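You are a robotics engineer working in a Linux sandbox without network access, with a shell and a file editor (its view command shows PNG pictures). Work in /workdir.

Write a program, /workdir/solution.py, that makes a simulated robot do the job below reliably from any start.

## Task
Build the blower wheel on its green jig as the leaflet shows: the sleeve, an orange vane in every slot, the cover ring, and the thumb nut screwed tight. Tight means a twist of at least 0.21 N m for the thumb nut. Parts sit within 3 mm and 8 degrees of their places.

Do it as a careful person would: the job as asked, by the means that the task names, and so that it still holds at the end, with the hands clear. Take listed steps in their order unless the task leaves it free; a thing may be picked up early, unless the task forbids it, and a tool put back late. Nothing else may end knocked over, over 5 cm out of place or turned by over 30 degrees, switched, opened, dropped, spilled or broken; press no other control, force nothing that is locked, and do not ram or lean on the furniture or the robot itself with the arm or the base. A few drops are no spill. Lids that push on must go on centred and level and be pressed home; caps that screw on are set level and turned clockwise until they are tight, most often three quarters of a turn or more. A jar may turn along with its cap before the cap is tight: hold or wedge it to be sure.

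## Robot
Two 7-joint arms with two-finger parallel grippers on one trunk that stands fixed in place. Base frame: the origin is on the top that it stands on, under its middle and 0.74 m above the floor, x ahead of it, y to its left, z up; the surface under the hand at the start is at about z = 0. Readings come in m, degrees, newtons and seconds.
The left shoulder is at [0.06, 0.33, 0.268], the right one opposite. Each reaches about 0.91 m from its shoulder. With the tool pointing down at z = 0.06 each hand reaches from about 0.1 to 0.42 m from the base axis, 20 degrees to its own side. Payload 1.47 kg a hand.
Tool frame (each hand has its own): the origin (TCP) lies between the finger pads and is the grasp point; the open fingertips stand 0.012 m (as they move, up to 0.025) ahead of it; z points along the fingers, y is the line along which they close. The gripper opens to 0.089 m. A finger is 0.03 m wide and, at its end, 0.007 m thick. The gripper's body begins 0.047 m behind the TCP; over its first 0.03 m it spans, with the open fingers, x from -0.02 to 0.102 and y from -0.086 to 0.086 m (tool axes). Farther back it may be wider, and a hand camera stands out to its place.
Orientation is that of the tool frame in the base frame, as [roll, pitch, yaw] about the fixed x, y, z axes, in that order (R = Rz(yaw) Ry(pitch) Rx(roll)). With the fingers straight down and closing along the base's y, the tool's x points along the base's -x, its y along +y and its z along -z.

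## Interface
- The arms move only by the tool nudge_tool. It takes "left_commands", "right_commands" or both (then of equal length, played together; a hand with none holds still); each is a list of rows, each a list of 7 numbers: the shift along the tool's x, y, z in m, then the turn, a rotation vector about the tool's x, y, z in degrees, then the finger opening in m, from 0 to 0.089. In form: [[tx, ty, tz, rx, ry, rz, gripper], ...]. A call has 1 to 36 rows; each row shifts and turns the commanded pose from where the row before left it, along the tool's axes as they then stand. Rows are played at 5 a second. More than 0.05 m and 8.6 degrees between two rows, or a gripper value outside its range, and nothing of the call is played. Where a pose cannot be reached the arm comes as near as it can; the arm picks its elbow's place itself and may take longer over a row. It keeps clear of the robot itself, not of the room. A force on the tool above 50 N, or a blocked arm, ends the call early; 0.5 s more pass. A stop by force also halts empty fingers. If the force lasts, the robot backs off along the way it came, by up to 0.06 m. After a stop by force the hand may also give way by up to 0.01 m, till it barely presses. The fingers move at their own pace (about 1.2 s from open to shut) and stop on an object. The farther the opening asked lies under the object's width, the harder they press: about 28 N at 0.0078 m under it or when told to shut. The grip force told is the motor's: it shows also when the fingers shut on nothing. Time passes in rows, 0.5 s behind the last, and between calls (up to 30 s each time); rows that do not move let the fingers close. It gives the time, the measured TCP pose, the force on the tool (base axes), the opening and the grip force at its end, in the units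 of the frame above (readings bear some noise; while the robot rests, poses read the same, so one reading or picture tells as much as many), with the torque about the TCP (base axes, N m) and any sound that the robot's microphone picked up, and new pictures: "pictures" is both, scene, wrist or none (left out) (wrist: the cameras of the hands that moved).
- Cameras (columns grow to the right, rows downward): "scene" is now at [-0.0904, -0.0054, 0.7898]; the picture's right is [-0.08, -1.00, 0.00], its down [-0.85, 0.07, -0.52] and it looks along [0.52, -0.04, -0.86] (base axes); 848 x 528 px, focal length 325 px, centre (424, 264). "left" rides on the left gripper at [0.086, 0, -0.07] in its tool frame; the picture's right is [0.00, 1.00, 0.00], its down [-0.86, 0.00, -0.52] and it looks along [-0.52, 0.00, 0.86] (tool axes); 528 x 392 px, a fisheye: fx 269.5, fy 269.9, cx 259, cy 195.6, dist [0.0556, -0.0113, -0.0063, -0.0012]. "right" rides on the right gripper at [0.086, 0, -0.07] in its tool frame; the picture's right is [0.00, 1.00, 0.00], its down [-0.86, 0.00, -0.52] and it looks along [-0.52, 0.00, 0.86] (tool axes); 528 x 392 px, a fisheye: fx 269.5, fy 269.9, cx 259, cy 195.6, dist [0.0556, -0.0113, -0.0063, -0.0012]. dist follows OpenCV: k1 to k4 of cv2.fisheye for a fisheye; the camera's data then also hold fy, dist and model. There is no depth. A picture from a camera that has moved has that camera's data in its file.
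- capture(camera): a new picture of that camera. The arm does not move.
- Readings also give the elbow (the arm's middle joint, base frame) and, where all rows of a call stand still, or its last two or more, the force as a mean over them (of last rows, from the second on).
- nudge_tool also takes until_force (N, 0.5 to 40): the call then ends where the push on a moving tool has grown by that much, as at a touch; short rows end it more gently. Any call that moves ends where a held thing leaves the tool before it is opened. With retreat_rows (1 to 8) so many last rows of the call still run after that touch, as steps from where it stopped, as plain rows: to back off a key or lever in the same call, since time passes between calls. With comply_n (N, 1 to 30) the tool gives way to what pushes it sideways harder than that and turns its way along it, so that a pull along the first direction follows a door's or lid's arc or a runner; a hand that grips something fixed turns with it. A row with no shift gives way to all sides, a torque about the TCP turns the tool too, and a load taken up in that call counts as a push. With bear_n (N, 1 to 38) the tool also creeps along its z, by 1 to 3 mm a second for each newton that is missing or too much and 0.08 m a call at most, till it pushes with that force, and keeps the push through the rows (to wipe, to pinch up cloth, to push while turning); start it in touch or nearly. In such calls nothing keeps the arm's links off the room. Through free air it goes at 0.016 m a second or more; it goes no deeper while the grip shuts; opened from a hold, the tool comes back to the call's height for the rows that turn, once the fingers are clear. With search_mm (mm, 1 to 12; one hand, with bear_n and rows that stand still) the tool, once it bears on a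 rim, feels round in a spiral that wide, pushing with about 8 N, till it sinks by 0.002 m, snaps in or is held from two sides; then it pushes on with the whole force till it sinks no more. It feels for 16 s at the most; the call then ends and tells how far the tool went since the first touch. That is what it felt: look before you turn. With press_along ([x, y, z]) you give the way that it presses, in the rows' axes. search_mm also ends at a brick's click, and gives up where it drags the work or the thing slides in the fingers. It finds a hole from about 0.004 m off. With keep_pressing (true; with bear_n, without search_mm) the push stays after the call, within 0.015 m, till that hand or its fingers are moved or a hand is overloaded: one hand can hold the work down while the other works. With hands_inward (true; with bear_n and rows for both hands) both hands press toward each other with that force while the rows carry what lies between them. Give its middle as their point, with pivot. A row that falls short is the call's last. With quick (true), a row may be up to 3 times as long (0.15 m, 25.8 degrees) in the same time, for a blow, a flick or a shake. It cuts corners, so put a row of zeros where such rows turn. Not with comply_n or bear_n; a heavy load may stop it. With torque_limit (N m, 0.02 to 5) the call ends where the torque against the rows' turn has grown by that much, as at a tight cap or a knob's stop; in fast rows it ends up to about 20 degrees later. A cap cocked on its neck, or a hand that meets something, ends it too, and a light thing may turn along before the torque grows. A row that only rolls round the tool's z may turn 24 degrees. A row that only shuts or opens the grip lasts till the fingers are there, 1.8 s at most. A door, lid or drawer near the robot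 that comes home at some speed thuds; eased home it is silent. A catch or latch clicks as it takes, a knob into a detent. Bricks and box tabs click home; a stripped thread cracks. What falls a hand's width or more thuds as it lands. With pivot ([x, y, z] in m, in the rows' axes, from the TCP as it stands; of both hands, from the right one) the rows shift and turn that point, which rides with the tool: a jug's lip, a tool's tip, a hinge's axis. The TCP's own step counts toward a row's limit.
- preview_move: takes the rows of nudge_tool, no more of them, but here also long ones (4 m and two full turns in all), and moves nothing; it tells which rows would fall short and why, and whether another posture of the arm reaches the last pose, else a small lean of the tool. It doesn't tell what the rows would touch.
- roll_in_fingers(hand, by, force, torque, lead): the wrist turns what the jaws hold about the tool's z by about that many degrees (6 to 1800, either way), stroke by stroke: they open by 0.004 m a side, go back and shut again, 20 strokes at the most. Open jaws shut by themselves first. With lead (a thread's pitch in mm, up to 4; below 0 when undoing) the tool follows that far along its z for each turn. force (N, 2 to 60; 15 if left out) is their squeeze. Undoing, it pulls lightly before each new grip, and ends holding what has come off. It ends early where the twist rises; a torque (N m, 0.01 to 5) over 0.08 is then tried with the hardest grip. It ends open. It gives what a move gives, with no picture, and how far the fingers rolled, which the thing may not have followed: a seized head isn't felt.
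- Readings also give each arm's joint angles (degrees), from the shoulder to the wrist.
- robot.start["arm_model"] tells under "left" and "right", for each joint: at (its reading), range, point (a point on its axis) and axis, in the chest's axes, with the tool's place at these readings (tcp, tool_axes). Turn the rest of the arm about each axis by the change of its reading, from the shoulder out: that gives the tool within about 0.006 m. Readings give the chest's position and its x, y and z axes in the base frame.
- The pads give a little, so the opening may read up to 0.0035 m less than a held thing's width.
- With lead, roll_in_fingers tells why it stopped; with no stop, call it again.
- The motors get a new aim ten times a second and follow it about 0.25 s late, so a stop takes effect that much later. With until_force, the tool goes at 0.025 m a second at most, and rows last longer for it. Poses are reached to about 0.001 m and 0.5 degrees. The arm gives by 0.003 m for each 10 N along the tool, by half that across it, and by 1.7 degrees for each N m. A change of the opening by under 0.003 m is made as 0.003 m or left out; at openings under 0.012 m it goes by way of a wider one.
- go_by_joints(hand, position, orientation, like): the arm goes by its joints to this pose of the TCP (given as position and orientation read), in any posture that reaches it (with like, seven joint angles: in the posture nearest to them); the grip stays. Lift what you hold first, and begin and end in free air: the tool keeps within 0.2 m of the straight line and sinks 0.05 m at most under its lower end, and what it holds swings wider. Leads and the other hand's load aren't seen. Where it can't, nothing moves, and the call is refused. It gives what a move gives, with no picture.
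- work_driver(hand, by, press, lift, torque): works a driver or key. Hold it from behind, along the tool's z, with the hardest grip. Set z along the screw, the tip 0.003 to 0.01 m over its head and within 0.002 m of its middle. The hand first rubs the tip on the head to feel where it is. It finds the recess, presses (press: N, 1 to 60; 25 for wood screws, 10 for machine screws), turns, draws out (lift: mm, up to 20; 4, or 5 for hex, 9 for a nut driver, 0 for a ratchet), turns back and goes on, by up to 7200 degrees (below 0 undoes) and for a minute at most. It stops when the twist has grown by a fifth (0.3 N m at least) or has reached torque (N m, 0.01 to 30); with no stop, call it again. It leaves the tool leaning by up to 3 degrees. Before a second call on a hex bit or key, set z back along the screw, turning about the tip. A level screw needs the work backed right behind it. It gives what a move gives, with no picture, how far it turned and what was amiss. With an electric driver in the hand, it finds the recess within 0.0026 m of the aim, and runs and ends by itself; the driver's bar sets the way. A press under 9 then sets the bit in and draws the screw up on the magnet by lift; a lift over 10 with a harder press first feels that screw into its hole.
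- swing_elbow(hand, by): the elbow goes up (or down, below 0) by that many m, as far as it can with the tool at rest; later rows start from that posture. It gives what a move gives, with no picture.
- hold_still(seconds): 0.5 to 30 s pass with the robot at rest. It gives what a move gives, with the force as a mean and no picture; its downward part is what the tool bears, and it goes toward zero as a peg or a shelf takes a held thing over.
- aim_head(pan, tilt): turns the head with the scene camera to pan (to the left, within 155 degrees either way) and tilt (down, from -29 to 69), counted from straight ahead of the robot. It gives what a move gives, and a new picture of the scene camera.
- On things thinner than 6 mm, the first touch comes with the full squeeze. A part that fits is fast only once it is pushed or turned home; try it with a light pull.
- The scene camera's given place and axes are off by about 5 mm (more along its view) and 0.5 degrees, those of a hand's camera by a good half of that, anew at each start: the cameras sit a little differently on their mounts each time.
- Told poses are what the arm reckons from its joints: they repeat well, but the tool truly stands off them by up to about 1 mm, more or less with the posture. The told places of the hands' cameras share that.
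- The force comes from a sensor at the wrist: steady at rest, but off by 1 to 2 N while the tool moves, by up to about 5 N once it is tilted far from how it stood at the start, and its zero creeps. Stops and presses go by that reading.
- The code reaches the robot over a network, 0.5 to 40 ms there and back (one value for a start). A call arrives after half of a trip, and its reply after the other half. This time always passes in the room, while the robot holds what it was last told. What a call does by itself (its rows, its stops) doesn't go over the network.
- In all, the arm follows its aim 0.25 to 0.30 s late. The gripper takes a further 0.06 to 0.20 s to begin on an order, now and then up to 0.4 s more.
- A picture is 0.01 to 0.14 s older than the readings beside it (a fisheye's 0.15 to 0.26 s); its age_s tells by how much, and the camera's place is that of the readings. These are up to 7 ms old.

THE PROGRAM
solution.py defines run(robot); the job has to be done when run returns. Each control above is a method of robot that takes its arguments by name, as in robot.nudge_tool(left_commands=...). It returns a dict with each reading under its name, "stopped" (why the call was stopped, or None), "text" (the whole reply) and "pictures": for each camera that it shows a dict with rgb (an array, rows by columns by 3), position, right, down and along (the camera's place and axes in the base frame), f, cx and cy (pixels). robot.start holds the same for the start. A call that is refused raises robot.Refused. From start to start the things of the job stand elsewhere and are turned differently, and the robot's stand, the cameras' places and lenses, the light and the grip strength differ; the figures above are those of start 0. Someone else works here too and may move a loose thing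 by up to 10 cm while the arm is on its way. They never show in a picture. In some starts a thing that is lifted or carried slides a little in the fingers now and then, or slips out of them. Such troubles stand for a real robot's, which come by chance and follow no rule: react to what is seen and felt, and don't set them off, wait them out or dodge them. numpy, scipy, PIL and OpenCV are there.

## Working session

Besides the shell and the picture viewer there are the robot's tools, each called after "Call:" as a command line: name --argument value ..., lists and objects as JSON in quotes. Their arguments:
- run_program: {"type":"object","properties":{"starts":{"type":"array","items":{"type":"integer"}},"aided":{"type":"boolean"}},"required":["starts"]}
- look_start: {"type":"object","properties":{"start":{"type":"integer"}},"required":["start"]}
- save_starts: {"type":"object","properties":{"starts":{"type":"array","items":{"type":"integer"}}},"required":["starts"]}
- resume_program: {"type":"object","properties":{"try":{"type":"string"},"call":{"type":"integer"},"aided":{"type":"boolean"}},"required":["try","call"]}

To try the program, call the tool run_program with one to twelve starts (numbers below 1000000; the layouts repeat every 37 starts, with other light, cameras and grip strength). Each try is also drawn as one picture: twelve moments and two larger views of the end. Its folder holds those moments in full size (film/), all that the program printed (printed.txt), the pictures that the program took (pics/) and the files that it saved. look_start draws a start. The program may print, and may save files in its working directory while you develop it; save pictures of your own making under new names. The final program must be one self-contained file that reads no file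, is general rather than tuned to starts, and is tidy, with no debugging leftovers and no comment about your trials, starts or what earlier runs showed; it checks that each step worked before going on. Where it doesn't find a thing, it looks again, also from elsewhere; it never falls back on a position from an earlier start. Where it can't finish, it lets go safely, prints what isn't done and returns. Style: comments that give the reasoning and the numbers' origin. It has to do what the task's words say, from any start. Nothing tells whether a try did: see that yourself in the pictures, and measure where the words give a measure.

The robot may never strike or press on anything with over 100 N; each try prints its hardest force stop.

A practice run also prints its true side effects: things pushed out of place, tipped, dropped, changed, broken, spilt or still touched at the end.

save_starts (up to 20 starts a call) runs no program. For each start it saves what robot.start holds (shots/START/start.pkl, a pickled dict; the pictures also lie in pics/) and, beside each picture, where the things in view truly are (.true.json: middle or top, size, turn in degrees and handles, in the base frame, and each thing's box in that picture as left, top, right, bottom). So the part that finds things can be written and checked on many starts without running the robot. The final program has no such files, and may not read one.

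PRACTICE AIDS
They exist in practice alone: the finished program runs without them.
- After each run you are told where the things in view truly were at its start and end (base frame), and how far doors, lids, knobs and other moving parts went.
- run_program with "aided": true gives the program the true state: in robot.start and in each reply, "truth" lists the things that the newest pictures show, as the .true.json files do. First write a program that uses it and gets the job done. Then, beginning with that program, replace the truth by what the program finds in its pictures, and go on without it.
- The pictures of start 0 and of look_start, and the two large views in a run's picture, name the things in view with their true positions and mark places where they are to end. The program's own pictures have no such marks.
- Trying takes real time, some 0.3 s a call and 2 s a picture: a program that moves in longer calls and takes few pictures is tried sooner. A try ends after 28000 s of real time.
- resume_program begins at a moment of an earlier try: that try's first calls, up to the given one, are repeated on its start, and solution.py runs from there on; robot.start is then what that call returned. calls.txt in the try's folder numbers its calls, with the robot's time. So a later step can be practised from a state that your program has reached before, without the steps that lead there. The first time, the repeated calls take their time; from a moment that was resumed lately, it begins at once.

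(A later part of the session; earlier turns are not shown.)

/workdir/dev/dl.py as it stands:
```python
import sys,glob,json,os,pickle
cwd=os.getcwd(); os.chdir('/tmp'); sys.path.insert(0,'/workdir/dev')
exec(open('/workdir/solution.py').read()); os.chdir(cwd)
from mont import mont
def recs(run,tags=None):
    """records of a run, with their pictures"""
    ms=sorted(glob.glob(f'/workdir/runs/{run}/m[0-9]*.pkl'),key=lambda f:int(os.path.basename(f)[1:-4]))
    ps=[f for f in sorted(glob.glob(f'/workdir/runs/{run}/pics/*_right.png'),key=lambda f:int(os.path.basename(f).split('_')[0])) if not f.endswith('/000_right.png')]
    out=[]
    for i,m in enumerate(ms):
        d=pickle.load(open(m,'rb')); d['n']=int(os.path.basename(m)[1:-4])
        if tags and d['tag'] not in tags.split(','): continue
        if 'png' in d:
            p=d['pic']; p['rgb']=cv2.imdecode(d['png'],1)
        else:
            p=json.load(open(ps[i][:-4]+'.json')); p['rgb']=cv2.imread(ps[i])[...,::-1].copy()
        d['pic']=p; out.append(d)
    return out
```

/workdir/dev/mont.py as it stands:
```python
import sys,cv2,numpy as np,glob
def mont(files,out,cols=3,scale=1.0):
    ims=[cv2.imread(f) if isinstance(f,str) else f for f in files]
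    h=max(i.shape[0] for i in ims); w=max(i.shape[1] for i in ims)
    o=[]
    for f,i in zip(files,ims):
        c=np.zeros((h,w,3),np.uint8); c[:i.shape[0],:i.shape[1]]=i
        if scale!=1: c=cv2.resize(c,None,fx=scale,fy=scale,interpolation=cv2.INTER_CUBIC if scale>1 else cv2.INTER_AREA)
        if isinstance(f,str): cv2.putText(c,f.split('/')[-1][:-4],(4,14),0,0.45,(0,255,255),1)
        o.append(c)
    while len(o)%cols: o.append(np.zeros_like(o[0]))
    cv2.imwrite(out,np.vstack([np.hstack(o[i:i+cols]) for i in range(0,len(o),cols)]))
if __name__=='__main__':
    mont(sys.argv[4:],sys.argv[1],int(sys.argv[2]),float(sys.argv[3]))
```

```bash
cd /workdir; sed -n 360,701p dev/p1_vision.py
```

```text
            if not np.isfinite(profile).all() or view.sample(view.tint, points).mean(0).max() > 0.22:
                continue  # outside the picture, or behind a vane
            i = int(np.convolve(profile, kernel - kernel.mean(), "valid").argmax())
            if 0 < i < len(offsets) - 1 and profile[25 + i] < 0.8 * np.percentile(profile, 80):
                marks.append((k, view.pixels(points[4, 25 + i])))
    return marks


def fit_disc(views, centre, turn, mount, slots=range(SLOTS), calibrate=False):
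    """Fit the disc's rim and slots in these views; with calibrate, the camera's mount too.

    Returns the middle, the turn, the mount and the share of rim points that fit.
    """
    x = np.r_[centre[:2], np.radians(turn), mount]
    free = np.arange(9 if calibrate else 3)
    prior = np.r_[x[:3], np.zeros(6)]
    # The mount is said to be off by some 3 mm and 0.3 degrees; a known disc stays
    # within 1 mm, but has 2 degrees of play on its jig.
    spread = np.r_[(0.02, 0.02, 0.1) if calibrate else (0.001, 0.001, 0.04), [0.004] * 3, [0.006] * 3]
    share = 0.0
    for reach in (0.012, 0.005, 0.002, 0.002) if calibrate else (0.003, 0.002):
        seen = []
        for view in views:
            view.set_mount(x[3:])
            rim = circle_edge(view, view.light, at_height(x, DISC_TOP), DISC_RADIUS, reach, count=120)
            marks = slot_marks(view, x[:2], np.degrees(x[2]), slots) if reach < 0.003 else []
            seen.append((view, view.pixels(rim), marks))

        def misses(values):
            x[free] = values
            rims, lines = [], [np.zeros(0)]
            for view, rim, marks in seen:
                view.set_mount(x[3:])
                rims.append(np.linalg.norm(view.on_plane(rim, DISC_TOP * UP)[:, :2] - x[:2], axis=1) - DISC_RADIUS)
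                if marks:
                    angles = np.degrees(x[2]) + 360 / SLOTS * np.array([k for k, _ in marks])
                    points = view.on_plane(np.array([uv for _, uv in marks]), (POCKET_TOP - 0.001) * UP)
                    off = points - at_height(x, 0) - SLOT_RADIUS * heading(angles)
                    lines.append((off * heading(angles + SLOT_SLANT + 90)).sum(1))
            return np.concatenate(rims), np.concatenate(lines)

        def costs(values):
            # Stray points count ever less; neighbouring points err together, hence the 0.3.
            off = np.concatenate(misses(values)) / (reach / 10)
            return np.r_[0.3 * np.sign(off) * np.sqrt(np.log1p(off ** 2)), ((x - prior) / spread)[free]]

        fit = least_squares(costs, x[free].copy(), x_scale=0.001)
        share = float((abs(misses(fit.x)[0]) < 0.0005).sum() / (120 * len(views)))
        if calibrate and reach == 0.005:
            x[2] = prior[2] = np.radians(disc_turn(views[0], x[:2]))
    return at_height(x, DISC_TOP), float(np.degrees(x[2])), x[3:], share


def rack_feet(pose):
    """Middles of the vanes' feet in a rack at this x, y and direction."""
    along, across = np.meshgrid(RACK_PITCH[0] * np.arange(-1, 2), RACK_PITCH[1] * np.arange(-1.5, 2))
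    return (at_height(pose, RACK_FLOOR) + along.reshape(-1, 1) * heading(pose[2])
            + across.reshape(-1, 1) * heading(pose[2] + 90))


def vane_shows(view, foot, direction):
    """How much of an upright vane's upper half is orange there (0 to 1); nan outside the picture."""
    face = (foot + np.linspace(0.022, VANE_HEIGHT - 0.003, 6)[:, None, None] * UP
            + np.linspace(-0.010, 0.010, 7)[:, None] * heading(direction))
    return float(view.sample(view.orange, face, np.nan).mean())


def vane_contrast(view, feet, direction):
    """How much redder the picture is just inside the upright vanes' outlines than just outside."""
    u, n = heading(direction), heading(direction + 90)
    sight = feet + 0.03 * UP - view.origin
    facing, ahead = np.sign(sight @ n)[:, None], np.sign(sight @ u)[:, None]
    steps = np.linspace(-1, 1, 5)[:, None, None]
    # The outline runs along the far top edge and two diagonally opposite upright edges.
    corner = VANE_WIDTH / 2 * ahead * u - VANE_THICK / 2 * facing * n
    edges = [(feet + VANE_HEIGHT * UP + VANE_THICK / 2 * facing * n + 0.010 * steps * u, u, UP)]
    edges += [(feet + end * corner + (0.027 + 0.011 * steps) * UP, UP, end * corner) for end in (1, -1)]
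    total = 0.0
    for points, run, outward in edges:
        normal = np.cross(sight, run)
        normal *= np.sign((normal * outward).sum(1, keepdims=True)) / np.linalg.norm(normal, axis=1, keepdims=True)
        margin = normal * np.linalg.norm(sight, axis=1, keepdims=True) * 1.2 / view.focal[0]
        fall = view.sample(view.redness, points - margin, np.nan) - view.sample(view.redness, points + margin, np.nan)
        # Seen edge on, a vane is a mere line.
        total += np.nansum(fall * (abs(sight @ n) > 0.2 * np.linalg.norm(sight, axis=1)))
    return total


def fit_rack(views, free):
    """x, y and direction of the rack, or None; free(points) tells where on the table it can be."""
    step = 0.002
    grid = level_grid(BENCH, 0.0, step)
    heights = np.linspace(RACK_TOP + 0.004, RACK_FLOOR + VANE_HEIGHT - 0.003, 5)
    # Over a vane's foot it is orange at every height.
    solid = sum(np.min([view.sample(view.orange, grid + z * UP) for z in heights], axis=0) for view in views)
    solid = cv2.GaussianBlur(np.float32(solid * free(grid)), (0, 0), 1)
    best = (0.0, None)
    for direction in range(-90, 90, 3):
        points = rack_feet((0, 0, direction))[:, None] + np.linspace(-0.01, 0.01, 5)[:, None] * heading(direction)
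        kernel = np.zeros((101, 101), np.float32)
        kernel[tuple(np.round(points[..., :2].reshape(-1, 2) / step).astype(int).T + 50)] = 1
        score = cv2.filter2D(solid, -1, kernel, borderType=cv2.BORDER_CONSTANT)
        if score.max() > best[0]:
            best = (score.max(), np.r_[grid.reshape(-1, 3)[score.argmax(), :2], direction])
    if best[0] < 2:
        return None
    return minimize(lambda p: -sum(vane_contrast(view, rack_feet(p), p[2]) for view in views), best[1],
                    method="Nelder-Mead", options={"initial_simplex": best[1] + np.r_[[[0, 0, 0]], np.diag([0.002, 0.002, 1.5])],
                                                   "xatol": 1e-4, "maxfev": 120}).x


def vane_corner(view, corner, axes):
    """How far a held vane's near lower corner lies from where it is expected, along the tool's y and z.

    The camera sees the vane edge on, as a red stripe that ends at that corner.
    """
    across, down = np.linspace(-0.004, 0.004, 41), np.linspace(-0.016, 0.024, 161)
    image = view.sample(view.tint, corner + across[:, None, None] * axes[:, 1] + down[:, None] * axes[:, 2])
    stripe = image[:, down < -0.009].mean(1)
    stripe = stripe - np.percentile(stripe, 20)
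    if stripe.max() < 0.1:
        return None
    y = np.average(across, weights=np.maximum(stripe - stripe.max() / 2, 0))
    return np.array([y, edge_offsets(image[None, abs(across - y) < 0.0012].mean(1), down, blur=4)[0][0]])


def meeting(lines, near):
    """Where these lines of sight (origin, direction) pass nearest to each other; near decides if they do not."""
    def misses(p):
        return np.r_[np.ravel([np.cross(ray, p - origin) / np.linalg.norm(ray) for origin, ray in lines]), 0.05 * (p - near)]

    return least_squares(misses, near).x


def fit_upright(views, part, near):
    """The middle of the part's top, at whatever height, if it stands upright near this place; or None."""
    top = at_height(near, part.height)
    # The first round finds the height; in the second, bore and outline must both fit there.
    for judge in (max, min):
        fits = [(view.origin, *measure_top(view, part, top, 0.015)) for view in views]
        lines = [(origin, seen - origin) for origin, seen, *shares in fits if judge(shares) > 0.5]
        log('NOTE upright', [(round(b, 2), round(o, 2)) for _, _, b, o in fits])  # dev
        if len(lines) < 2:
            return None
        top = meeting(lines, top)
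    return top if top[2] > part.height - 0.004 else None


def fit_fallen_ring(views, near):
    """The middle of the hub's top and the axes of a ring that lies on anything near this place; or None."""
    logs = [np.log(view.light + 15) for view in views]
    spokes = heading(np.arange(0, 360, 6))

    def tilted(tilt):
        return Rotation.from_rotvec([*tilt, 0]).as_matrix()

    def contrast(top, tilt, margin):
        """How much brighter the band is than what lies just outside and just inside it."""
        radii = np.array([RING_OUTER - margin, RING_INNER + margin, RING_OUTER + margin, RING_INNER - margin])
        points = top + (radii[:, None, None] * spokes + (RING_PLATE - RING.height) * UP) @ tilted(tilt).T
        light = np.array([view.sample(image, points, np.nan) for view, image in zip(views, logs)])
        return np.clip(np.nan_to_num(light[:, :2] - light[:, 2:]), -0.3, 0.3).mean()

    # The hub's bore is where two of the three views show one; the band round it tells the tilt.
    grids = np.array([level_grid(square(near, 0.1), z, 0.001) for z in np.arange(0.014, 0.11, 0.003)])
    score = np.array([np.median([bore_score(view, grid, 0.001) for view in views], axis=0) for grid in grids])
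    tilts = [tilt for tilt in product(np.arange(-1, 1.01, 0.1), repeat=2) if np.hypot(*tilt) < 1.05]
    tops = [near] + [top for _, top in peaks(score, grids, 0.1, 0.015)]  # on the spindle, the bore is filled
    top, tilt = max(product(tops, tilts), key=lambda guess: contrast(*guess, 0.004))
    for margin in (0.003, 0.0015):
        fits = [(view.origin, *measure_top(view, RING, top, 0.004, tilted(tilt))) for view in views]
        top = meeting([(origin, seen - origin) for origin, seen, bore, _ in fits if bore > 0.4], top)
        tilt = minimize(lambda t: -contrast(top, t, margin), tilt, method="Nelder-Mead",
                        options={"initial_simplex": tilt + np.array([[0, 0], [0.05, 0], [0, 0.05]]), "maxfev": 60}).x
    log('NOTE ring', mm(top), np.degrees(np.hypot(*tilt)).round(1), np.degrees(tilt).round(), round(contrast(top, tilt, 0.003), 2), [round(f[2], 2) for f in fits])  # dev
    return (top, tilted(tilt)) if contrast(top, tilt, 0.003) > 0.12 else None


def fit_flipped_nut(views, near):
    """Boxes through a nut that lies flat near this place, one for each way to grip it across."""
    lines = []
    grid = level_grid(square(near, 0.035), NUT.height / 2, 0.0005)
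    for view in views:
        patches, _ = cv2.findContours(np.uint8(view.sample(view.yellow, grid) > 0.5), cv2.RETR_EXTERNAL, cv2.CHAIN_APPROX_NONE)
        for patch in patches:
            (column, row), radius = cv2.minEnclosingCircle(patch)
            if 0.9 < radius * 0.0005 / NUT.radius < 1.4 and cv2.contourArea(patch) > 1.8 * radius ** 2:
                lines.append((view.origin, grid[round(row), round(column)] - view.origin))
    if len(lines) < 2:
        return []
    middle = meeting(lines, at_height(near, NUT.height / 2))
    log('NOTE nut', mm(middle))  # dev
    return [lying(middle, direction, (2 * NUT.radius, NUT.height, 0.004)) for direction in range(0, 180, 30)]


def spot_lying_sleeve(views, free, area=BENCH):
    """Places with a bright grey bar of the sleeve's size, best first; free(points) tells where it can be."""
    step, count = 0.003, 24
    grid = level_grid(area, SLEEVE.radius, step)
    total = 0.0
    for view in views:
        light = np.log(view.sample(view.steel, grid, 255.0) + 15)
        near, mid, far = (shifted(light, step, radius, count) for radius in (0.014, 0.021, 0.028))
        inside = np.minimum(light, np.minimum(near, np.roll(near, 12, axis=0)))
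        # Beside it, at its corners and beyond its ends; one of the eight may touch a neighbour.
        outside = [np.roll(ring, k, axis=0) for ring, ks in ((near, (6, 18)), (mid, (3, 9, 15, 21)), (far, (0, 12))) for k in ks]
        total = total + np.clip(inside - np.sort(outside, axis=0)[-2], 0, 0.5)
    return [place for _, place in peaks(total.max(0) * free(grid), grid, 0.3, 0.02, most=3)]


def fit_lying_sleeve(views, near, free):
    """The box round a sleeve that lies near this place, in a list that is empty if there is none."""
    logs = [np.log(view.steel + 15) for view in views]
    along = np.linspace(-0.018, 0.018, 9)[:, None]

    def contrast(pose, margin):
        """How much brighter it is inside the outline than outside: along both sides and at both ends."""
        middle, axis, falls = pose[:3], heading(pose[3]), []
        for view, image in zip(views, logs):
            across = np.cross(axis, middle - view.origin)
            across /= np.linalg.norm(across)
            edges = [(middle + along * axis + side * SLEEVE.radius * across, side * across) for side in (1, -1)]
            edges += [(middle + end * SLEEVE.height / 2 * axis + 0.8 * SLEEVE.radius * UP + along / 4 * across, end * axis) for end in (1, -1)]
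            falls.append([np.clip(view.sample(image, p - margin * out) - view.sample(image, p + margin * out), -0.5, 0.5).mean()
                          for p, out in edges])
        return np.mean(falls, axis=0)

    # It lies on the table, or higher up on the rack or the disc.
    sight = np.mean([view.origin for view in views], axis=0)
    poses = [np.r_[spot + (sight - spot) * rise / (sight[2] - spot[2]), direction]
             for spot in spot_lying_sleeve(views, free, square(near, 0.07)) for rise in (0, 0.012, DISC_TOP) for direction in range(0, 180, 10)]
    if not poses:
        return []
    pose = max(poses, key=lambda p: contrast(p, 0.004).sum())
    for margin in (0.003, 0.0015):
        pose = minimize(lambda p: -contrast(p, margin).sum(), pose, method="Nelder-Mead",
                        options={"initial_simplex": pose + np.r_[np.zeros((1, 4)), np.diag([margin] * 3 + [4])], "maxfev": 200}).x
    log('NOTE sleeve', mm(pose[:3]), round(pose[3]), contrast(pose, 0.003).round(2))  # dev
    if contrast(pose, 0.003).min() < 0.2 or pose[2] < SLEEVE.radius / 2:
        return []
    return [lying(pose[:3], pose[3], (2 * SLEEVE.radius, 2 * SLEEVE.radius, SLEEVE.height))]


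def stray_orange(view, vanes):
    """The picture's orange in two maps: what these vanes do not account for, and what they do."""
    rows, columns = np.nonzero(view.orange)
    rays = view.rays(np.c_[columns, rows])
    known = np.zeros_like(view.orange)
    known[rows, columns] = np.any([vane.miss(view.origin, rays) < 0.0018 for vane in vanes], axis=0)
    return view.orange - known, known


def spot_stray_vane(views, vanes, free):
    """Places with a patch of orange that is none of these vanes; free(points) tells where it can be."""
    grid = level_grid(BENCH, 0.015, 0.003)
    score = sum(cv2.blur(view.sample(stray_orange(view, vanes)[0], grid), (7, 7)) for view in views)
    return [place for _, place in peaks(score * free(grid), grid, 0.15, 0.05)]


def stray_outline(view, vanes, near):
    """Rays to the outline of the stray orange near this place, where its redness has fallen to a half."""
    stray, known = stray_orange(view, vanes)
    rows, columns = np.nonzero(stray)
    off = np.linalg.norm(np.cross(view.rays(np.c_[columns, rows]), near - view.origin), axis=1)
    # Only patches that reach close to the place count: the leaflet shows orange vanes too.
    patches = cv2.connectedComponents(np.uint8(stray))[1][rows, columns]
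    stray[rows, columns] = np.isin(patches, patches[off < 0.02]) & (off < 0.05)
    core = cv2.erode(stray, np.ones((2, 2))) > 0
    if not core.any():
        return np.zeros((0, 3))
    excess = cv2.GaussianBlur(view.redness, (0, 0), 0.6) - 0.5 * np.median(view.redness[core])
    usable = (cv2.dilate(np.float32(core), np.ones((7, 7))) > 0) & (cv2.dilate(known, np.ones((5, 5))) == 0)
    points = []
    for step in np.eye(2, dtype=int):
        beyond = np.roll(excess, -step, axis=(0, 1))
        crossed = usable & (excess * beyond < 0)
        points.append(np.argwhere(crossed) + (excess[crossed] / (excess - beyond)[crossed])[:, None] * step)
    return view.rays(np.concatenate(points)[:, ::-1])


def fit_stray_vane(views, vanes, near):
    """The vane whose outline fits the stray orange near this place, in a list that is empty if there is none."""
    outlines = [stray_outline(view, vanes, near) for view in views]
    if sum(map(len, outlines)) < 40:
        return []

    def placed(start, x):
        return replace(start, middle=x[:3], axes=Rotation.from_rotvec(x[3:]).as_matrix() @ start.axes)

    def misses(box):
        return np.concatenate([box.miss(view.origin, rays) for view, rays in zip(views, outlines)])

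    def fit(start, slack):
        def costs(x):
            # Where something hides a part of the vane, the patch ends inside the outline.
            off = misses(placed(start, x)) / slack
            return np.sign(off) * np.sqrt(np.log1p(off ** 2) * np.where(off > 0, 1.0, 0.4))

        result = least_squares(costs, np.r_[start.middle, 0, 0, 0], x_scale=[0.002] * 3 + [0.1] * 3, max_nfev=15)
        return result.cost, placed(start, result.x)

    middle = meeting([(view.origin, rays.mean(0)) for view, rays in zip(views, outlines) if len(rays)], near)
    starts = [placed(box, np.r_[middle, tilt @ box.axes.T]) for box in (lying(middle, a) for a in range(0, 180, 30))
              for tilt in np.pi / 4 * np.array([[0, 0, 0], [1, 0, 0], [-1, 0, 0], [2, 0, 0], [0, 0, 1], [0, 0, -1], [0, 0, 2]])]
    rough = sorted((fit(start, 0.003) for start in starts), key=lambda result: result[0])[:6]
    box = min((fit(box, 0.0006) for _, box in rough), key=lambda result: result[0])[1]
    on_outline = (abs(misses(box)) < 0.001).mean()
    orange = max(view.sample(view.orange, box.face(1, 0)).mean() for view in views)
    log('NOTE fit', mm(box.middle), 'len', box.axes[:, 2].round(2), 'n', box.axes[:, 1].round(2), round(on_outline, 2), round(orange, 2), list(map(len, outlines)))  # dev
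    return [box] if on_outline > 0.45 and orange > 0.5 else []


def fit_leaflet(views, jig):
    """Middle of the leaflet's front foot and the direction it leans to, or None.

    It is a bright sheet behind the jig, so its outline is laid where inside outshines outside.
    """
    half = LEAFLET_WIDTH / 2
    t = np.linspace(0.02, 0.98, 30)
    # Points along the foot and the lower part of both sides: across, share of the way up.
    border = np.r_[np.c_[(2 * t - 1) * half, 0 * t], np.c_[0 * t + half, t / 2], np.c_[0 * t - half, t / 2]]
    inward = np.repeat([[0, 1 / 0.3], [-1, 0], [1, 0]], len(t), axis=0)
    logs = [np.log(view.light + 15) for view in views]

    def contrast(poses, margin):
        poses = np.atleast_2d(poses)
        rise = heading(poses[:, 2]) * LEAFLET_RUN + LEAFLET_HEIGHT * UP
        total = 0.0
        for view, image in zip(views, logs):
            inside, outside = (view.sample(image, (poses * [1, 1, 0])[:, None] + b[:, 1:] * rise[:, None]
                                           + b[:, :1] * heading(poses[:, 2] + 90)[:, None], np.nan)
                               for b in (border + inward * margin, border - inward * margin))
            total = total + np.clip(np.nan_to_num(inside - outside), -0.6, 0.6).mean(1)
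        return total

    poses = np.array([(x, y, a) for x in np.arange(jig[0] + 0.10, jig[0] + 0.33, 0.01)
                      for y in np.arange(jig[1] - 0.2, jig[1] + 0.2, 0.0125) for a in range(-20, 21, 4)])
    best = poses[contrast(poses, 0.012).argmax()]
    fit = minimize(lambda p: -(contrast(p, 0.003) + contrast(p, 0.008))[0] / 2, best, method="Nelder-Mead",
                   options={"initial_simplex": best + np.r_[[[0, 0, 0]], np.diag([0.006, 0.008, 2])], "maxfev": 120})
    log('leaflet', fit.x, -fit.fun)  # dev
    return (at_height(fit.x, 0.0), float(fit.x[2])) if -fit.fun > 0.25 else None
```

```bash
cd /workdir; cat dev/notes.sh; grep -n -E "NOTE clearing|TROUBLE|left |searched|no pinch" runs/037_start27/log.txt | cut -c1-140 | tail -50
```

```text
#!/bin/bash
for f in $(ls -d /workdir/runs/$1_start* | sort -t t -k3 -n); do echo "== ${f##*_}"; grep -E "^(NOTE|TRUE|TROUBLE|CRASH)" $f/log.txt | sed -E 's/NOTE //; s/ +/ /g; s/\[ /[/g; s/ \]/]/g' | grep -v -E "^(dev$|racked|$2#)" | cut -c1-${3:-170} | tail -${4:-60}; done
706:NOTE no pinch
707:NOTE clearing 10
714:   left 14.3
716:   searched [ 0.53  0.13 -6.2 ]
717:TROUBLE a vane does not go back into the rack
799:   left 2.49
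801:   searched [ 0.24 -1.1  -2.09]
823:NOTE no pinch
824:NOTE clearing 10
831:   left 6.6
833:   searched [ 0.63 -1.57 -6.1 ]
834:TROUBLE a vane does not go back into the rack
836:TROUBLE a move was cut short (the arm fell short)
918:   left 6.49
920:   searched [ 0.32 -0.6  -0.39]
942:NOTE no pinch
943:NOTE clearing 10
950:   left 0.3
952:NOTE clearing 9
960:   left -0.8
971:NOTE no pinch
972:NOTE clearing 11
979:   left 6.8
981:   searched [ 0.83 -0.67 -6.3 ]
982:TROUBLE a vane does not go back into the rack
1064:   left 0.16
1081:   left 1.6
1098:   left -0.4
1120:NOTE no pinch
1121:NOTE clearing 10
1128:   left 6.8
1130:   searched [-0.27 -1.17 -6.4 ]
1131:TROUBLE a vane does not go back into the rack
1171:  1073 t=2397 p=[375.4 -57.7 165.1] y=-106 l=0 e=[ 1.8 16.5 94.6] F=[0.1 0.1 0.4] T=[0.02 0.02 0.01] op=0.0 q7=66.5 stopped in row 10 (
1172:TROUBLE it slipped out of the fingers
1233:   left 0.84
1255:NOTE no pinch
1256:NOTE clearing 10
1263:   left 14.9
1265:   searched [ 0.33 -0.47 -6.9 ]
1266:TROUBLE a vane does not go back into the rack
1347:   left 6.87
1349:   searched [ 1.83 -1.27 -0.47]
1371:NOTE no pinch
1372:NOTE clearing 10
1379:   left 6.9
1381:   searched [-0.27 -0.47  0.5 ]
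1383:NOTE clearing 9
1389:  1281 t=2871 p=[ 282.  -250.5  164.9] y=0 l=0 e=[ -7.9 176.7  92.4] F=[-0.5  0.   0.8] T=[ 0.01 -0.07  0.  ] op=0.0 q7=100.1 stopped i
1390:TROUBLE it slipped out of the fingers
```

```bash
cd /workdir; sed -n 700,722p runs/037_start27/log.txt | cut -c1-230; sed -n 824,837p runs/037_start27/log.txt | cut -c1-260; grep -n "^rack\|^disc" runs/037_start27/log.txt; cat dev/crop.py | head -40
```

```text
  627 t=1318 p=[ 327.7 -263.2  164.8] y=14 l=0 e=[-0.3 -0.2 -0.2] F=[-0.1 -0.3  0.3] T=[ 0.06 -0.02  0.01] op=0.0887 q7=46.7 
  628 look round
  630 t=1324 p=[ 328.1 -263.   164.4] y=129 l=0 e=[ 0.1 -0.  -0.6] F=[ 0.  -0.4  0.6] T=[0.05 0.01 0.  ] op=0.0887 q7=-58.1 
  631 look round
TRUE [([396.0, -264.0, 1.0], 101.0, 90), ([304.0, -226.0, 46.0], -26.0, 180), ([323.0, -268.0, 1.0], 125.0, 90), ([274.0, -233.0, 46.0], 124.0, 180)]
NOTE fit [ 323.09 -267.62    1.35] len [0.82 0.58 0.  ] n [ 0.02 -0.03  1.  ] 0.98 0.99 [196, 178, 140]
NOTE no pinch
NOTE clearing 10
  633 t=1337 p=[ 303.3 -225.   102.3] y=-25 l=0 e=[-0.7  0.  -0.2] F=[-0.2 -0.1  0.3] T=[ 0.02 -0.03  0.01] op=0.0139 q7=88.8 
  634 t=1339 p=[ 304.2 -226.1   84.2] y=-25 l=0 e=[ 0.2 -1.1  6.7] F=[ 0.2 -0.2  0.5] T=[0.03 0.03 0.01] op=0.0139 q7=89.2 stopped in row 7 (right hand): the force on the tool changed by as much as was asked; the commanded pose no
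  635 t=1340 p=[ 304.6 -225.    83.9] y=-25 l=0 e=[ 0.4  1.1 -0.3] F=[ 0.  -0.3  0.7] T=[0.02 0.01 0.01] op=0.002 q7=89.3 
  636 t=1342 p=[ 303.9 -224.5   90.1] y=-25 l=0 e=[-0.1  0.5  0.6] F=[ 0.1 -0.3  0.6] T=[0.06 0.01 0.01] op=0.002 q7=89.4 
  637 t=1345 p=[ 232.4 -425.9   72.8] y=0 l=0 e=[-1.5  1.3  0.3] F=[-0.4 -0.2  1.7] T=[-0.01  0.03  0.02] op=0.002 q7=21.6 
  638 t=1346 p=[ 232.6 -426.8   72.8] y=0 l=0 e=[-1.3  0.4 19.3] F=[-0.3 -0.3  0.8] T=[ 0.05 -0.02  0.01] op=0.002 q7=21.4 stopped in row 2 (right hand): the force on the tool changed by as much as was asked; the commanded pose no
   left 14.3
  639 t=1350 p=[ 234.4 -427.3   64.7] y=-0 l=-0 e=[ 1.8 -0.5 -8.1] F=[0.  0.1 1.2] T=[0.07 0.   0.02] op=0.002 q7=20.9 stopped in row 2 (right hand): it sank and bears again, or is held from two sides; the commanded pose is now th
   searched [ 0.53  0.13 -6.2 ]
TROUBLE a vane does not go back into the rack
  640 t=1355 p=[371.1 -60.3  77.7] y=41 l=-0 e=[-0.4 -0.4 -0.3] F=[ 0.2 -0.4  0.7] T=[0.05 0.02 0.01] op=0.002 q7=44.7 
  641 t=1360 p=[371.6 -59.9  58.7] y=41 l=-0 e=[ 0.2  0.  16.7] F=[-0.1 -0.2  1. ] T=[ 0.04 -0.04  0.02] op=0.002 q7=45.7 stopped in row 22 (right hand): the force on the tool changed by as much as was asked; the commanded pose no
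  642 t=1361 p=[371.6 -59.9  58.7] y=41 l=-0 e=[0. 0. 0.] F=[-0.2 -0.3  0.5] T=[ 0.04 -0.03  0.02] op=0.0139 q7=45.7 
  643 t=1362 p=[371.1 -60.5 164.5] y=41 l=-0 e=[-0.5 -0.6 -0.5] F=[ 0.  -0.1  0.8] T=[0.01 0.01 0.  ] op=0.0139 q7=40.6 
  645 t=1370 p=[ 291.  -369.9  165. ] y=-125 l=0 e=[1.1 0.3 0. ] F=[0.  0.  0.5] T=[0.01 0.   0.01] op=0.0884 q7=152.2 
NOTE clearing 10
  745 t=1618 p=[ 303.9 -225.   102.9] y=-25 l=0 e=[-0.1  0.   0.4] F=[ 0.1 -0.2  0.5] T=[0.03 0.01 0.  ] op=0.0136 q7=83.5 
  746 t=1620 p=[ 304.9 -224.5   84.3] y=-25 l=0 e=[0.9 0.5 6.8] F=[-0.3 -0.2  1.9] T=[ 0.05 -0.01  0.01] op=0.0133 q7=83.6 stopped in row 7 (right hand): the force on the tool changed by as much as was asked; the commanded pose now lies on the row's line, as f
  747 t=1621 p=[ 303.7 -224.5   84.3] y=-25 l=0 e=[-1.2  0.   0. ] F=[-0.1 -0.5  0.6] T=[ 0.05  0.01 -0.01] op=0.002 q7=83.7 
  748 t=1622 p=[ 303.8 -225.5   89.1] y=-25 l=0 e=[-0.2 -0.5 -0.4] F=[0.  0.  0.5] T=[0.01 0.   0.  ] op=0.002 q7=83.3 
  749 t=1626 p=[ 233.2 -426.7   72.5] y=0 l=0 e=[-0.7  0.5 -0. ] F=[ 0.3 -0.3  0.7] T=[0.05 0.01 0.01] op=0.002 q7=20.6 
  750 t=1629 p=[ 233.3 -427.1   65.1] y=0 l=0 e=[-0.6  0.1 11.6] F=[0.2 0.  1. ] T=[0.02 0.04 0.01] op=0.002 q7=20.3 stopped in row 11 (right hand): the force on the tool changed by as much as was asked; the commanded pose now lies on the row's line, as far al
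   left 6.6
  751 t=1646 p=[ 234.5 -425.6   64.6] y=0 l=-0 e=[ 1.2  1.5 -0.5] F=[-5.  -1.4  8.4] T=[-0.04  0.27 -0.07] op=0.002 q7=19.4 
   searched [ 0.63 -1.57 -6.1 ]
TROUBLE a vane does not go back into the rack
  752 t=1650 p=[379.1 -61.1  80.8] y=41 l=-0 e=[ 7.6 -1.2  2.8] F=[ 0.3 -0.3  0.6] T=[0.03 0.05 0.01] op=0.002 q7=40.3 
TROUBLE a move was cut short (the arm fell short)
  753 t=1652 p=[371.5 -60.1  77.6] y=41 l=-1 e=[ 0.  -0.2 -0.4] F=[ 0.  -0.4  0.4] T=[0.07 0.01 0.01] op=0.002 q7=40.3 
19:disc [ 275.03 -174.79   25.  ] -0.04878509867697311 [ 0.37 -1.04 -0.1 ] [-0.3081  0.0707  0.0691] 0.7738095238095238
20:rack [ 289.86 -370.16] 0.005360978809121973 12
import sys; sys.path.insert(0,'/workdir/dev')
from dl import *
# crop.py run[,run] tags x0,x1,y0,y1 cols scale [first last]
runs,tags,box,cols,scale=sys.argv[1:6]; x0,x1,y0,y1=map(int,box.split(','))
lo,hi=(int(sys.argv[6]),int(sys.argv[7])) if len(sys.argv)>6 else (0,9999)
ims=[]
for run in runs.split(','):
  for d in recs(run,None if tags=='all' else tags):
    if lo<=d['n']<=hi:
        im=cv2.resize(d['pic']['rgb'][y0:y1,x0:x1,::-1],None,fx=float(scale),fy=float(scale),interpolation=cv2.INTER_CUBIC if float(scale)>=1 else cv2.INTER_AREA)
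        cv2.putText(im,f"{run.split('start')[1]}:{d['n']} {d['tag']}",(3,13),0,0.45,(0,255,255),1); ims.append(im)
mont(ims,'/tmp/m.png',int(cols)); print(len(ims))
```

```bash
cd /workdir; cat dev/dl.py; cat /tmp/ed.py; sed -n 690,701p runs/037_start27/log.txt | cut -c1-200; python3 dev/crop.py 037_start27 round 0,528,0,392 3 0.9 620 631
```

```text
import sys,glob,json,os,pickle
cwd=os.getcwd(); os.chdir('/tmp'); sys.path.insert(0,'/workdir/dev')
exec(open('/workdir/solution.py').read()); os.chdir(cwd)
from mont import mont
def recs(run,tags=None):
    """records of a run, with their pictures"""
    ms=sorted(glob.glob(f'/workdir/runs/{run}/m[0-9]*.pkl'),key=lambda f:int(os.path.basename(f)[1:-4]))
    ps=[f for f in sorted(glob.glob(f'/workdir/runs/{run}/pics/*_right.png'),key=lambda f:int(os.path.basename(f).split('_')[0])) if not f.endswith('/000_right.png')]
    out=[]
    for i,m in enumerate(ms):
        d=pickle.load(open(m,'rb')); d['n']=int(os.path.basename(m)[1:-4])
        if tags and d['tag'] not in tags.split(','): continue
        if 'png' in d:
            p=d['pic']; p['rgb']=cv2.imdecode(d['png'],1)
        else:
            p=json.load(open(ps[i][:-4]+'.json')); p['rgb']=cv2.imread(ps[i])[...,::-1].copy()
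        d['pic']=p; out.append(d)
    return out
class F:
    def __init__(s,p): s.p='/workdir/dev/'+p; s.s=open(s.p).read()
    def sub(s,a,b,n=1):
        assert s.s.count(a)>=1 and (n is None or s.s.count(a)==n),(a,s.s.count(a)); s.s=s.s.replace(a,b); return s
    def cut(s,a,b,new):
        i=s.s.index(a); j=s.s.index(b,i); s.s=s.s[:i]+new+s.s[j:]; return s
    def save(s): open(s.p,'w').write(s.s)
  616 t=1298 p=[ 302.9 -226.1  165.3] y=-26 l=0 e=[-0.7 -0.5  0.3] F=[ 0.2 -0.3  0.6] T=[0.06 0.02 0.  ] op=0.0119 q7=87.9 
  617 t=1302 p=[ 350.1 -400.1  249.7] y=0 l=0 e=[ 0.1 -0.1 -0.3] F=[ 0.  -0.2  0.5] T=[ 0.03 -0.01  0.  ] op=0.0887 q7=38.4 
  618 look survey
  619 t=1305 p=[ 349.8 -190.   249.4] y=0 l=0 e=[-0.2  0.  -0.6] F=[ 0.1 -0.3  0.6] T=[0.04 0.01 0.  ] op=0.0887 q7=63.7 
  620 look survey
  621 t=1308 p=[349.5  29.6 250.9] y=0 l=0 e=[-0.5 -0.4  0.9] F=[ 0.  -0.1  0.3] T=[0.03 0.   0.01] op=0.0887 q7=69.0 
  622 look survey
NOTE spots [[328.0, -263.0], [391.0, -263.0]]
  624 t=1313 p=[ 328.1 -262.7  164.6] y=-101 l=0 e=[ 0.1  0.3 -0.4] F=[ 0.1 -0.2  0.6] T=[0.04 0.01 0.01] op=0.0887 q7=145.7 
  625 look round
  627 t=1318 p=[ 327.7 -263.2  164.8] y=14 l=0 e=[-0.3 -0.2 -0.2] F=[-0.1 -0.3  0.3] T=[ 0.06 -0.02  0.01] op=0.0887 q7=46.7 
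  628 look round
3
```

View /tmp/m.png

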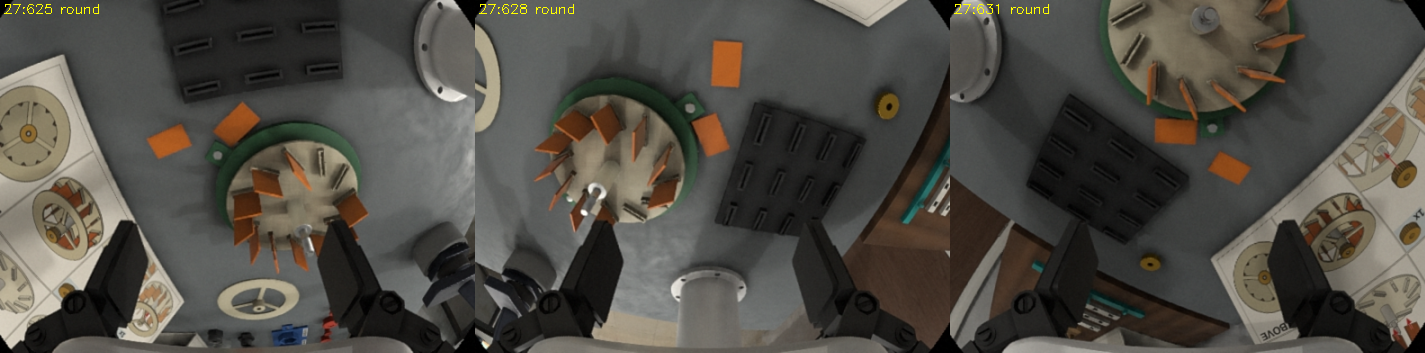

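```bash
cd /workdir; grep -n -E "^(NOTE|TRUE|TROUBLE)" runs/037_start5/log.txt | cut -c1-210 | tail -60 | head -40; grep -n "50 N\|force on the tool rose\|overload" runs/037_start5/log.txt | cut -c1-300
```

```text
235:NOTE racked 3 filled 7
242:NOTE spots [[166.0, -356.0], [217.0, -368.0]]
249:TRUE [([163.0, -360.0, 7.0], -89.0, 90), ([211.0, -365.0, 13.0], -123.0, 98)]
250:NOTE fit [ 163.38 -359.66    6.47] len [ 0.99  0.03 -0.13] n [ 0.13 -0.04  0.99] 0.55 0.99 [251, 137, 140]
259:NOTE no pinch
319:NOTE spots [[211.0, -365.0], [163.0, -350.0]]
326:TRUE [([163.0, -360.0, 7.0], -89.0, 90), ([211.0, -365.0, 13.0], -123.0, 98)]
327:NOTE fit [ 211.19 -365.25   14.65] len [-0.86  0.5  -0.11] n [0.03 0.25 0.97] 0.62 1.0 [307, 243, 281]
331:NOTE pinch  ax 2 lean 28 roll -7 op 54.0 short -0.08 rise -1.32
344:TRUE [([164.0, -359.0, 7.0], -87.0, 90), ([338.0, -60.0, 1.0], -135.0, 90)]
345:NOTE fit [337.89 -59.34   1.11] len [-0.71  0.71 -0.01] n [ 0.04  0.02 -1.  ] 1.0 0.95 [186, 150, 182]
349:NOTE pinch ready ax 0 lean -15 roll 0 op 38.0 short 0.03 rise 0.0
357:NOTE vise 0.002 [0.2 0.2 1.3]
389:NOTE spots [[181.0, -356.0]]
396:TRUE [([164.0, -359.0, 7.0], -87.0, 90), ([175.0, -153.0, 46.0], -115.0, 180)]
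397:NOTE fit [ 164.13 -358.9     8.  ] len [1.   0.05 0.02] n [-0.02 -0.    1.  ] 0.91 0.98 [152, 124, 196]
417:NOTE no pinch
418:TROUBLE a fallen vane cannot be found or reached
435:NOTE racked 0 filled 11
442:NOTE spots [[181.0, -356.0]]
449:TRUE [([164.0, -359.0, 7.0], -87.0, 90), ([175.0, -153.0, 46.0], -115.0, 180)]
450:NOTE fit [ 164.16 -358.71    7.7 ] len [1.   0.05 0.01] n [-0.01 -0.    1.  ] 0.92 0.98 [156, 126, 196]
482:NOTE no pinch
483:TROUBLE a fallen vane cannot be found or reached
500:NOTE racked 0 filled 11
507:NOTE spots [[178.0, -356.0]]
514:TRUE [([164.0, -359.0, 7.0], -87.0, 90), ([175.0, -153.0, 46.0], -115.0, 180)]
515:NOTE fit [ 164.24 -358.81    8.05] len [ 1.    0.05 -0.  ] n [ 0. -0.  1.] 0.91 0.98 [152, 124, 198]
555:NOTE no pinch
556:TROUBLE a fallen vane cannot be found or reached
573:NOTE racked 0 filled 11
580:NOTE spots [[181.0, -356.0]]
587:TRUE [([164.0, -359.0, 7.0], -87.0, 90), ([175.0, -153.0, 46.0], -115.0, 180)]
588:NOTE fit [ 164.12 -358.8     7.81] len [-1.   -0.05 -0.02] n [-0.02 -0.    1.  ] 0.92 0.98 [152, 126, 194]
608:NOTE no pinch
609:TROUBLE a fallen vane cannot be found or reached
626:NOTE racked 0 filled 11
633:NOTE spots [[178.0, -356.0]]
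640:TRUE [([164.0, -359.0, 7.0], -87.0, 90), ([175.0, -153.0, 46.0], -115.0, 180)]
641:NOTE fit [ 164.24 -358.68    8.14] len [1.   0.06 0.  ] n [-0.01  0.01  1.  ] 0.88 0.98 [154, 124, 194]
217:  190 t=387 p=[ 189.8 -338.9   66.6] y=0 l=14 e=[-0.7  0.2 -3.2] F=[-0.7  0.  -0.4] T=[-0.01 -0.09  0.  ] op=0.0 q7=29.0 stopped in row 4 (right hand): the force on the tool passed its limit at 50 N (the readings are from after the stop); the commanded pose is now the me
218:TROUBLE a move was cut short (stopped in row 4 (right hand): the force on the tool passed its limit at 50 N (the readings are from after the stop); the commanded pose is now the measured one)
```

```bash
cd /workdir; sed -n 178,217p runs/037_start5/log.txt | cut -c1-260;  sed -n 398,417p runs/037_start5/log.txt | cut -c1-260 | head -8; python3 dev/crop.py 037_start5 round 0,528,0,392 3 0.9 160 185
```

```text
  156 t=326 p=[275.1 -95.4 107.2] y=65 l=0 e=[-0.3  0.  -0. ] F=[-0.5 -0.1 -0.6] T=[ 0.01 -0.07 -0.01] op=0.012 q7=5.6 
  158 t=327 p=[274.8 -95.1 164.5] y=65 l=0 e=[-0.6  0.3 -0.5] F=[-0.5 -0.1 -0.7] T=[ 0.02 -0.06 -0.02] op=0.012 q7=6.6 
  159 t=331 p=[ 294.7 -376.9   83.9] y=0 l=0 e=[-1.8 -0.   0.4] F=[-0.5 -0.1 -0.5] T=[ 0.02 -0.07 -0.01] op=0.024 q7=28.8 
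  160 t=333 p=[ 296.8 -377.1   58.3] y=0 l=0 e=[ 0.3 -0.2 -0.2] F=[-0.3 -0.2 -0.1] T=[ 0.03 -0.05  0.  ] op=0.024 q7=30.3 
  161 t=334 p=[ 296.7 -377.    58.2] y=0 l=0 e=[ 0.1 -0.  -0.2] F=[-0.5  0.1 -0.5] T=[ 0.06 -0.07 -0.01] op=0.002 q7=30.3 
  162 t=336 p=[ 296.8 -377.6   70.9] y=0 l=0 e=[ 0.3 -0.7  0.4] F=[-0.4 -0.3 -0.5] T=[ 0.03 -0.07 -0.01] op=0.002 q7=28.9 
  163 t=341 p=[254.5 -74.3 106.1] y=95 l=0 e=[0.4 0.4 0.6] F=[-0.4 -0.5 -0.4] T=[ 0.08 -0.07 -0.01] op=0.002 q7=-14.7 
  164 look vover
   corner [-0.0001 -0.0003] [-0.08 -0.   52.2 ] slot [ 0.76 -0.16  0.3 ] turn 0.47 [0.14 0.42 0.  ] 0.45 1
  165 t=342 p=[254.1 -74.2  87.3] y=95 l=0 e=[ 0.2 -0.3  0.1] F=[-0.5 -0.2 -0.3] T=[ 0.03 -0.08 -0.01] op=0.002 q7=-15.8 
   VANE 2 lean 0
  166 t=346 p=[254.1 -73.7  76.9] y=95 l=0 e=[0.2 0.2 4.7] F=[-0.4 -0.5  0.3] T=[ 0.04 -0.05 -0.01] op=0.002 q7=-16.4 stopped in row 16 (right hand): the force on the tool changed by as much as was asked; the commanded pose now lies on the row's line, as far a
   left -0.3
  167 t=347 p=[254.1 -73.7  76.9] y=95 l=0 e=[0. 0. 0.] F=[-1.  -0.2  0. ] T=[-0.02 -0.09 -0.01] op=0.002 q7=-16.4 
  168 look vseat
   sunk [-0.0002 -0.0065] [0.22 0.2  0.3 ]
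  169 t=348 p=[254.1 -73.7  76.9] y=95 l=0 e=[0. 0. 0.] F=[-0.3 -0.3 -0.5] T=[ 0.05 -0.05 -0.02] op=0.012 q7=-16.4 
  170 t=350 p=[253.7 -73.6 106.9] y=95 l=0 e=[-0.4  0.1 -0. ] F=[-0.2 -0.2 -0.4] T=[ 0.03 -0.03 -0.01] op=0.012 q7=-15.7 
  172 t=351 p=[254.2 -73.6 165. ] y=95 l=0 e=[0.1 0.1 0. ] F=[-0.7 -0.2 -0.7] T=[ 0.03 -0.08 -0.02] op=0.012 q7=-15.3 
  173 t=355 p=[ 296.7 -262.9   83.3] y=0 l=0 e=[ 0.3 -0.  -0.2] F=[-0.2  0.1 -0.8] T=[-0.02 -0.06 -0.02] op=0.024 q7=45.7 
  174 t=357 p=[ 296.1 -262.9   58. ] y=0 l=0 e=[-0.3 -0.  -0.5] F=[-0.4 -0.1 -0.2] T=[ 0.02 -0.06 -0.01] op=0.024 q7=46.1 
  175 t=359 p=[ 296.6 -262.8   58.2] y=0 l=0 e=[ 0.3  0.1 -0.1] F=[-0.3  0.1 -0.5] T=[-0.01 -0.06 -0.01] op=0.002 q7=46.6 
  176 t=360 p=[ 296.2 -262.8   70.8] y=0 l=0 e=[-0.2  0.1  0.3] F=[-0.4 -0.1 -0.8] T=[ 0.01 -0.06 -0.01] op=0.002 q7=46.5 
  177 t=366 p=[225.2 -67.1 105.8] y=125 l=0 e=[ 0.  -0.2  0.3] F=[-0.6 -0.1 -0.4] T=[ 0.01 -0.09 -0.01] op=0.002 q7=-35.7 
  178 look vover
   corner [ 0.0001 -0.0005] [-0.43 -0.   52.2 ] slot [ 1.17 -0.18  0.3 ] turn 0.54 [0.01 0.54 0.  ] 0.42 1
  179 t=368 p=[224.6 -66.   87.7] y=126 l=0 e=[0.3 0.1 0.5] F=[-0.8 -0.1 -0.6] T=[ 0.02 -0.11 -0.01] op=0.002 q7=-35.7 
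   VANE 3 lean 0
  180 t=371 p=[224.8 -66.2  77.1] y=126 l=0 e=[ 0.5 -0.1  4.9] F=[-0.4 -0.7  0.4] T=[ 0.   -0.07 -0.02] op=0.002 q7=-36.4 stopped in row 16 (right hand): the force on the tool changed by as much as was asked; the commanded pose now lies on the row's line, as f
   left -0.1
  181 t=372 p=[224.8 -66.2  77.1] y=126 l=0 e=[0. 0. 0.] F=[-0.8 -0.5 -0.1] T=[-0.04 -0.05 -0.01] op=0.002 q7=-36.4 
  182 look vseat
   sunk [ 0.0001 -0.0063] [-0.39  0.31  0.1 ]
  183 t=374 p=[224.8 -66.2  77. ] y=126 l=0 e=[ 0.   0.  -0.1] F=[-0.4  0.2 -0.6] T=[-0.02 -0.06 -0.01] op=0.012 q7=-36.4 
  184 t=375 p=[225.1 -65.9 106.8] y=126 l=0 e=[ 0.3  0.3 -0.3] F=[-0.4 -0.4 -0.6] T=[ 0.06 -0.06 -0.01] op=0.012 q7=-36.8 
  186 t=376 p=[224.7 -65.7 165. ] y=126 l=0 e=[-0.1  0.5  0. ] F=[-0.4  0.2 -0.5] T=[-0.02 -0.05 -0.02] op=0.012 q7=-37.0 
  187 t=382 p=[ 189.7 -338.4   82.7] y=0 l=14 e=[-0.8  0.6 -0.1] F=[-0.6  0.  -0.5] T=[ 0.01 -0.06 -0.02] op=0.024 q7=29.5 
  188 t=384 p=[ 190.2 -338.9   57.5] y=0 l=14 e=[-0.3  0.2 -0.3] F=[-0.4 -0.2 -0.8] T=[ 0.02 -0.03 -0.02] op=0.024 q7=29.2 
  189 t=385 p=[ 189.7 -339.    58.5] y=0 l=14 e=[-0.7 -0.   0.8] F=[-2.  -0.6  3.2] T=[-0.01  0.09  0.  ] op=0.002 q7=29.3 
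  190 t=387 p=[ 189.8 -338.9   66.6] y=0 l=14 e=[-0.7  0.2 -3.2] F=[-0.7  0.  -0.4] T=[-0.01 -0.09  0.  ] op=0.0 q7=29.0 stopped in row 4 (right hand): the force on the tool passed its limit at 50 N (the readings are from after the stop); the commanded pose is
   preview: 17 right hand would fall short: row 9, 10, 12, 13 (row 9: the arm would meet the robot's body; short by 0.05 m and 0.0 degrees; another posture of the arm reaches the last pose)
   preview: 17 right hand would fall short: row 9, 10, 11, 12, 13 (row 9: the arm would meet the robot's body; short by 0.058 m and 0.0 degrees; another posture of the arm reaches the last pose)
   preview: 17 right hand would fall short: row 9, 10, 12, 13 (row 9: the arm would meet the robot's body; short by 0.047 m and 0.0 degrees; another posture of the arm reaches the last pose)
   preview: 17 right hand would fall short: row 9, 10, 12, 13 (row 9: the arm would meet the robot's body; short by 0.049 m and 0.0 degrees; another posture of the arm reaches the last pose)
   preview: 17 right hand would fall short: row 8, 9, 10, 11, 12, 13 (row 8: the arm would meet the robot's body; short by 0.007 m and 1.0 degrees; another posture of the arm reaches the last pose)
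   preview: 17 right hand would fall short: row 9, 10, 12, 13 (row 9: the arm would meet the robot's body; short by 0.051 m and 0.0 degrees; another posture of the arm reaches the last pose)
   preview: 17 right hand would fall short: row 9, 10, 11, 12, 13 (row 9: the arm would meet the robot's body; short by 0.06 m and 0.0 degrees; another posture of the arm reaches the last pose)
   preview: 17 right hand would fall short: row 9, 10, 12, 13 (row 9: the arm would meet the robot's body; short by 0.049 m and 0.0 degrees; another posture of the arm reaches the last pose)Traceback (most recent call last):
  File "/workdir/dev/crop.py", line 12, in <module>
    mont(ims,'/tmp/m.png',int(cols)); print(len(ims))
    ~~~~^^^^^^^^^^^^^^^^^^^^^^^^^^^^
  File "/workdir/dev/mont.py", line 4, in mont
    h=max(i.shape[0] for i in ims); w=max(i.shape[1] for i in ims)
ValueError: max() iterable argument is empty
```

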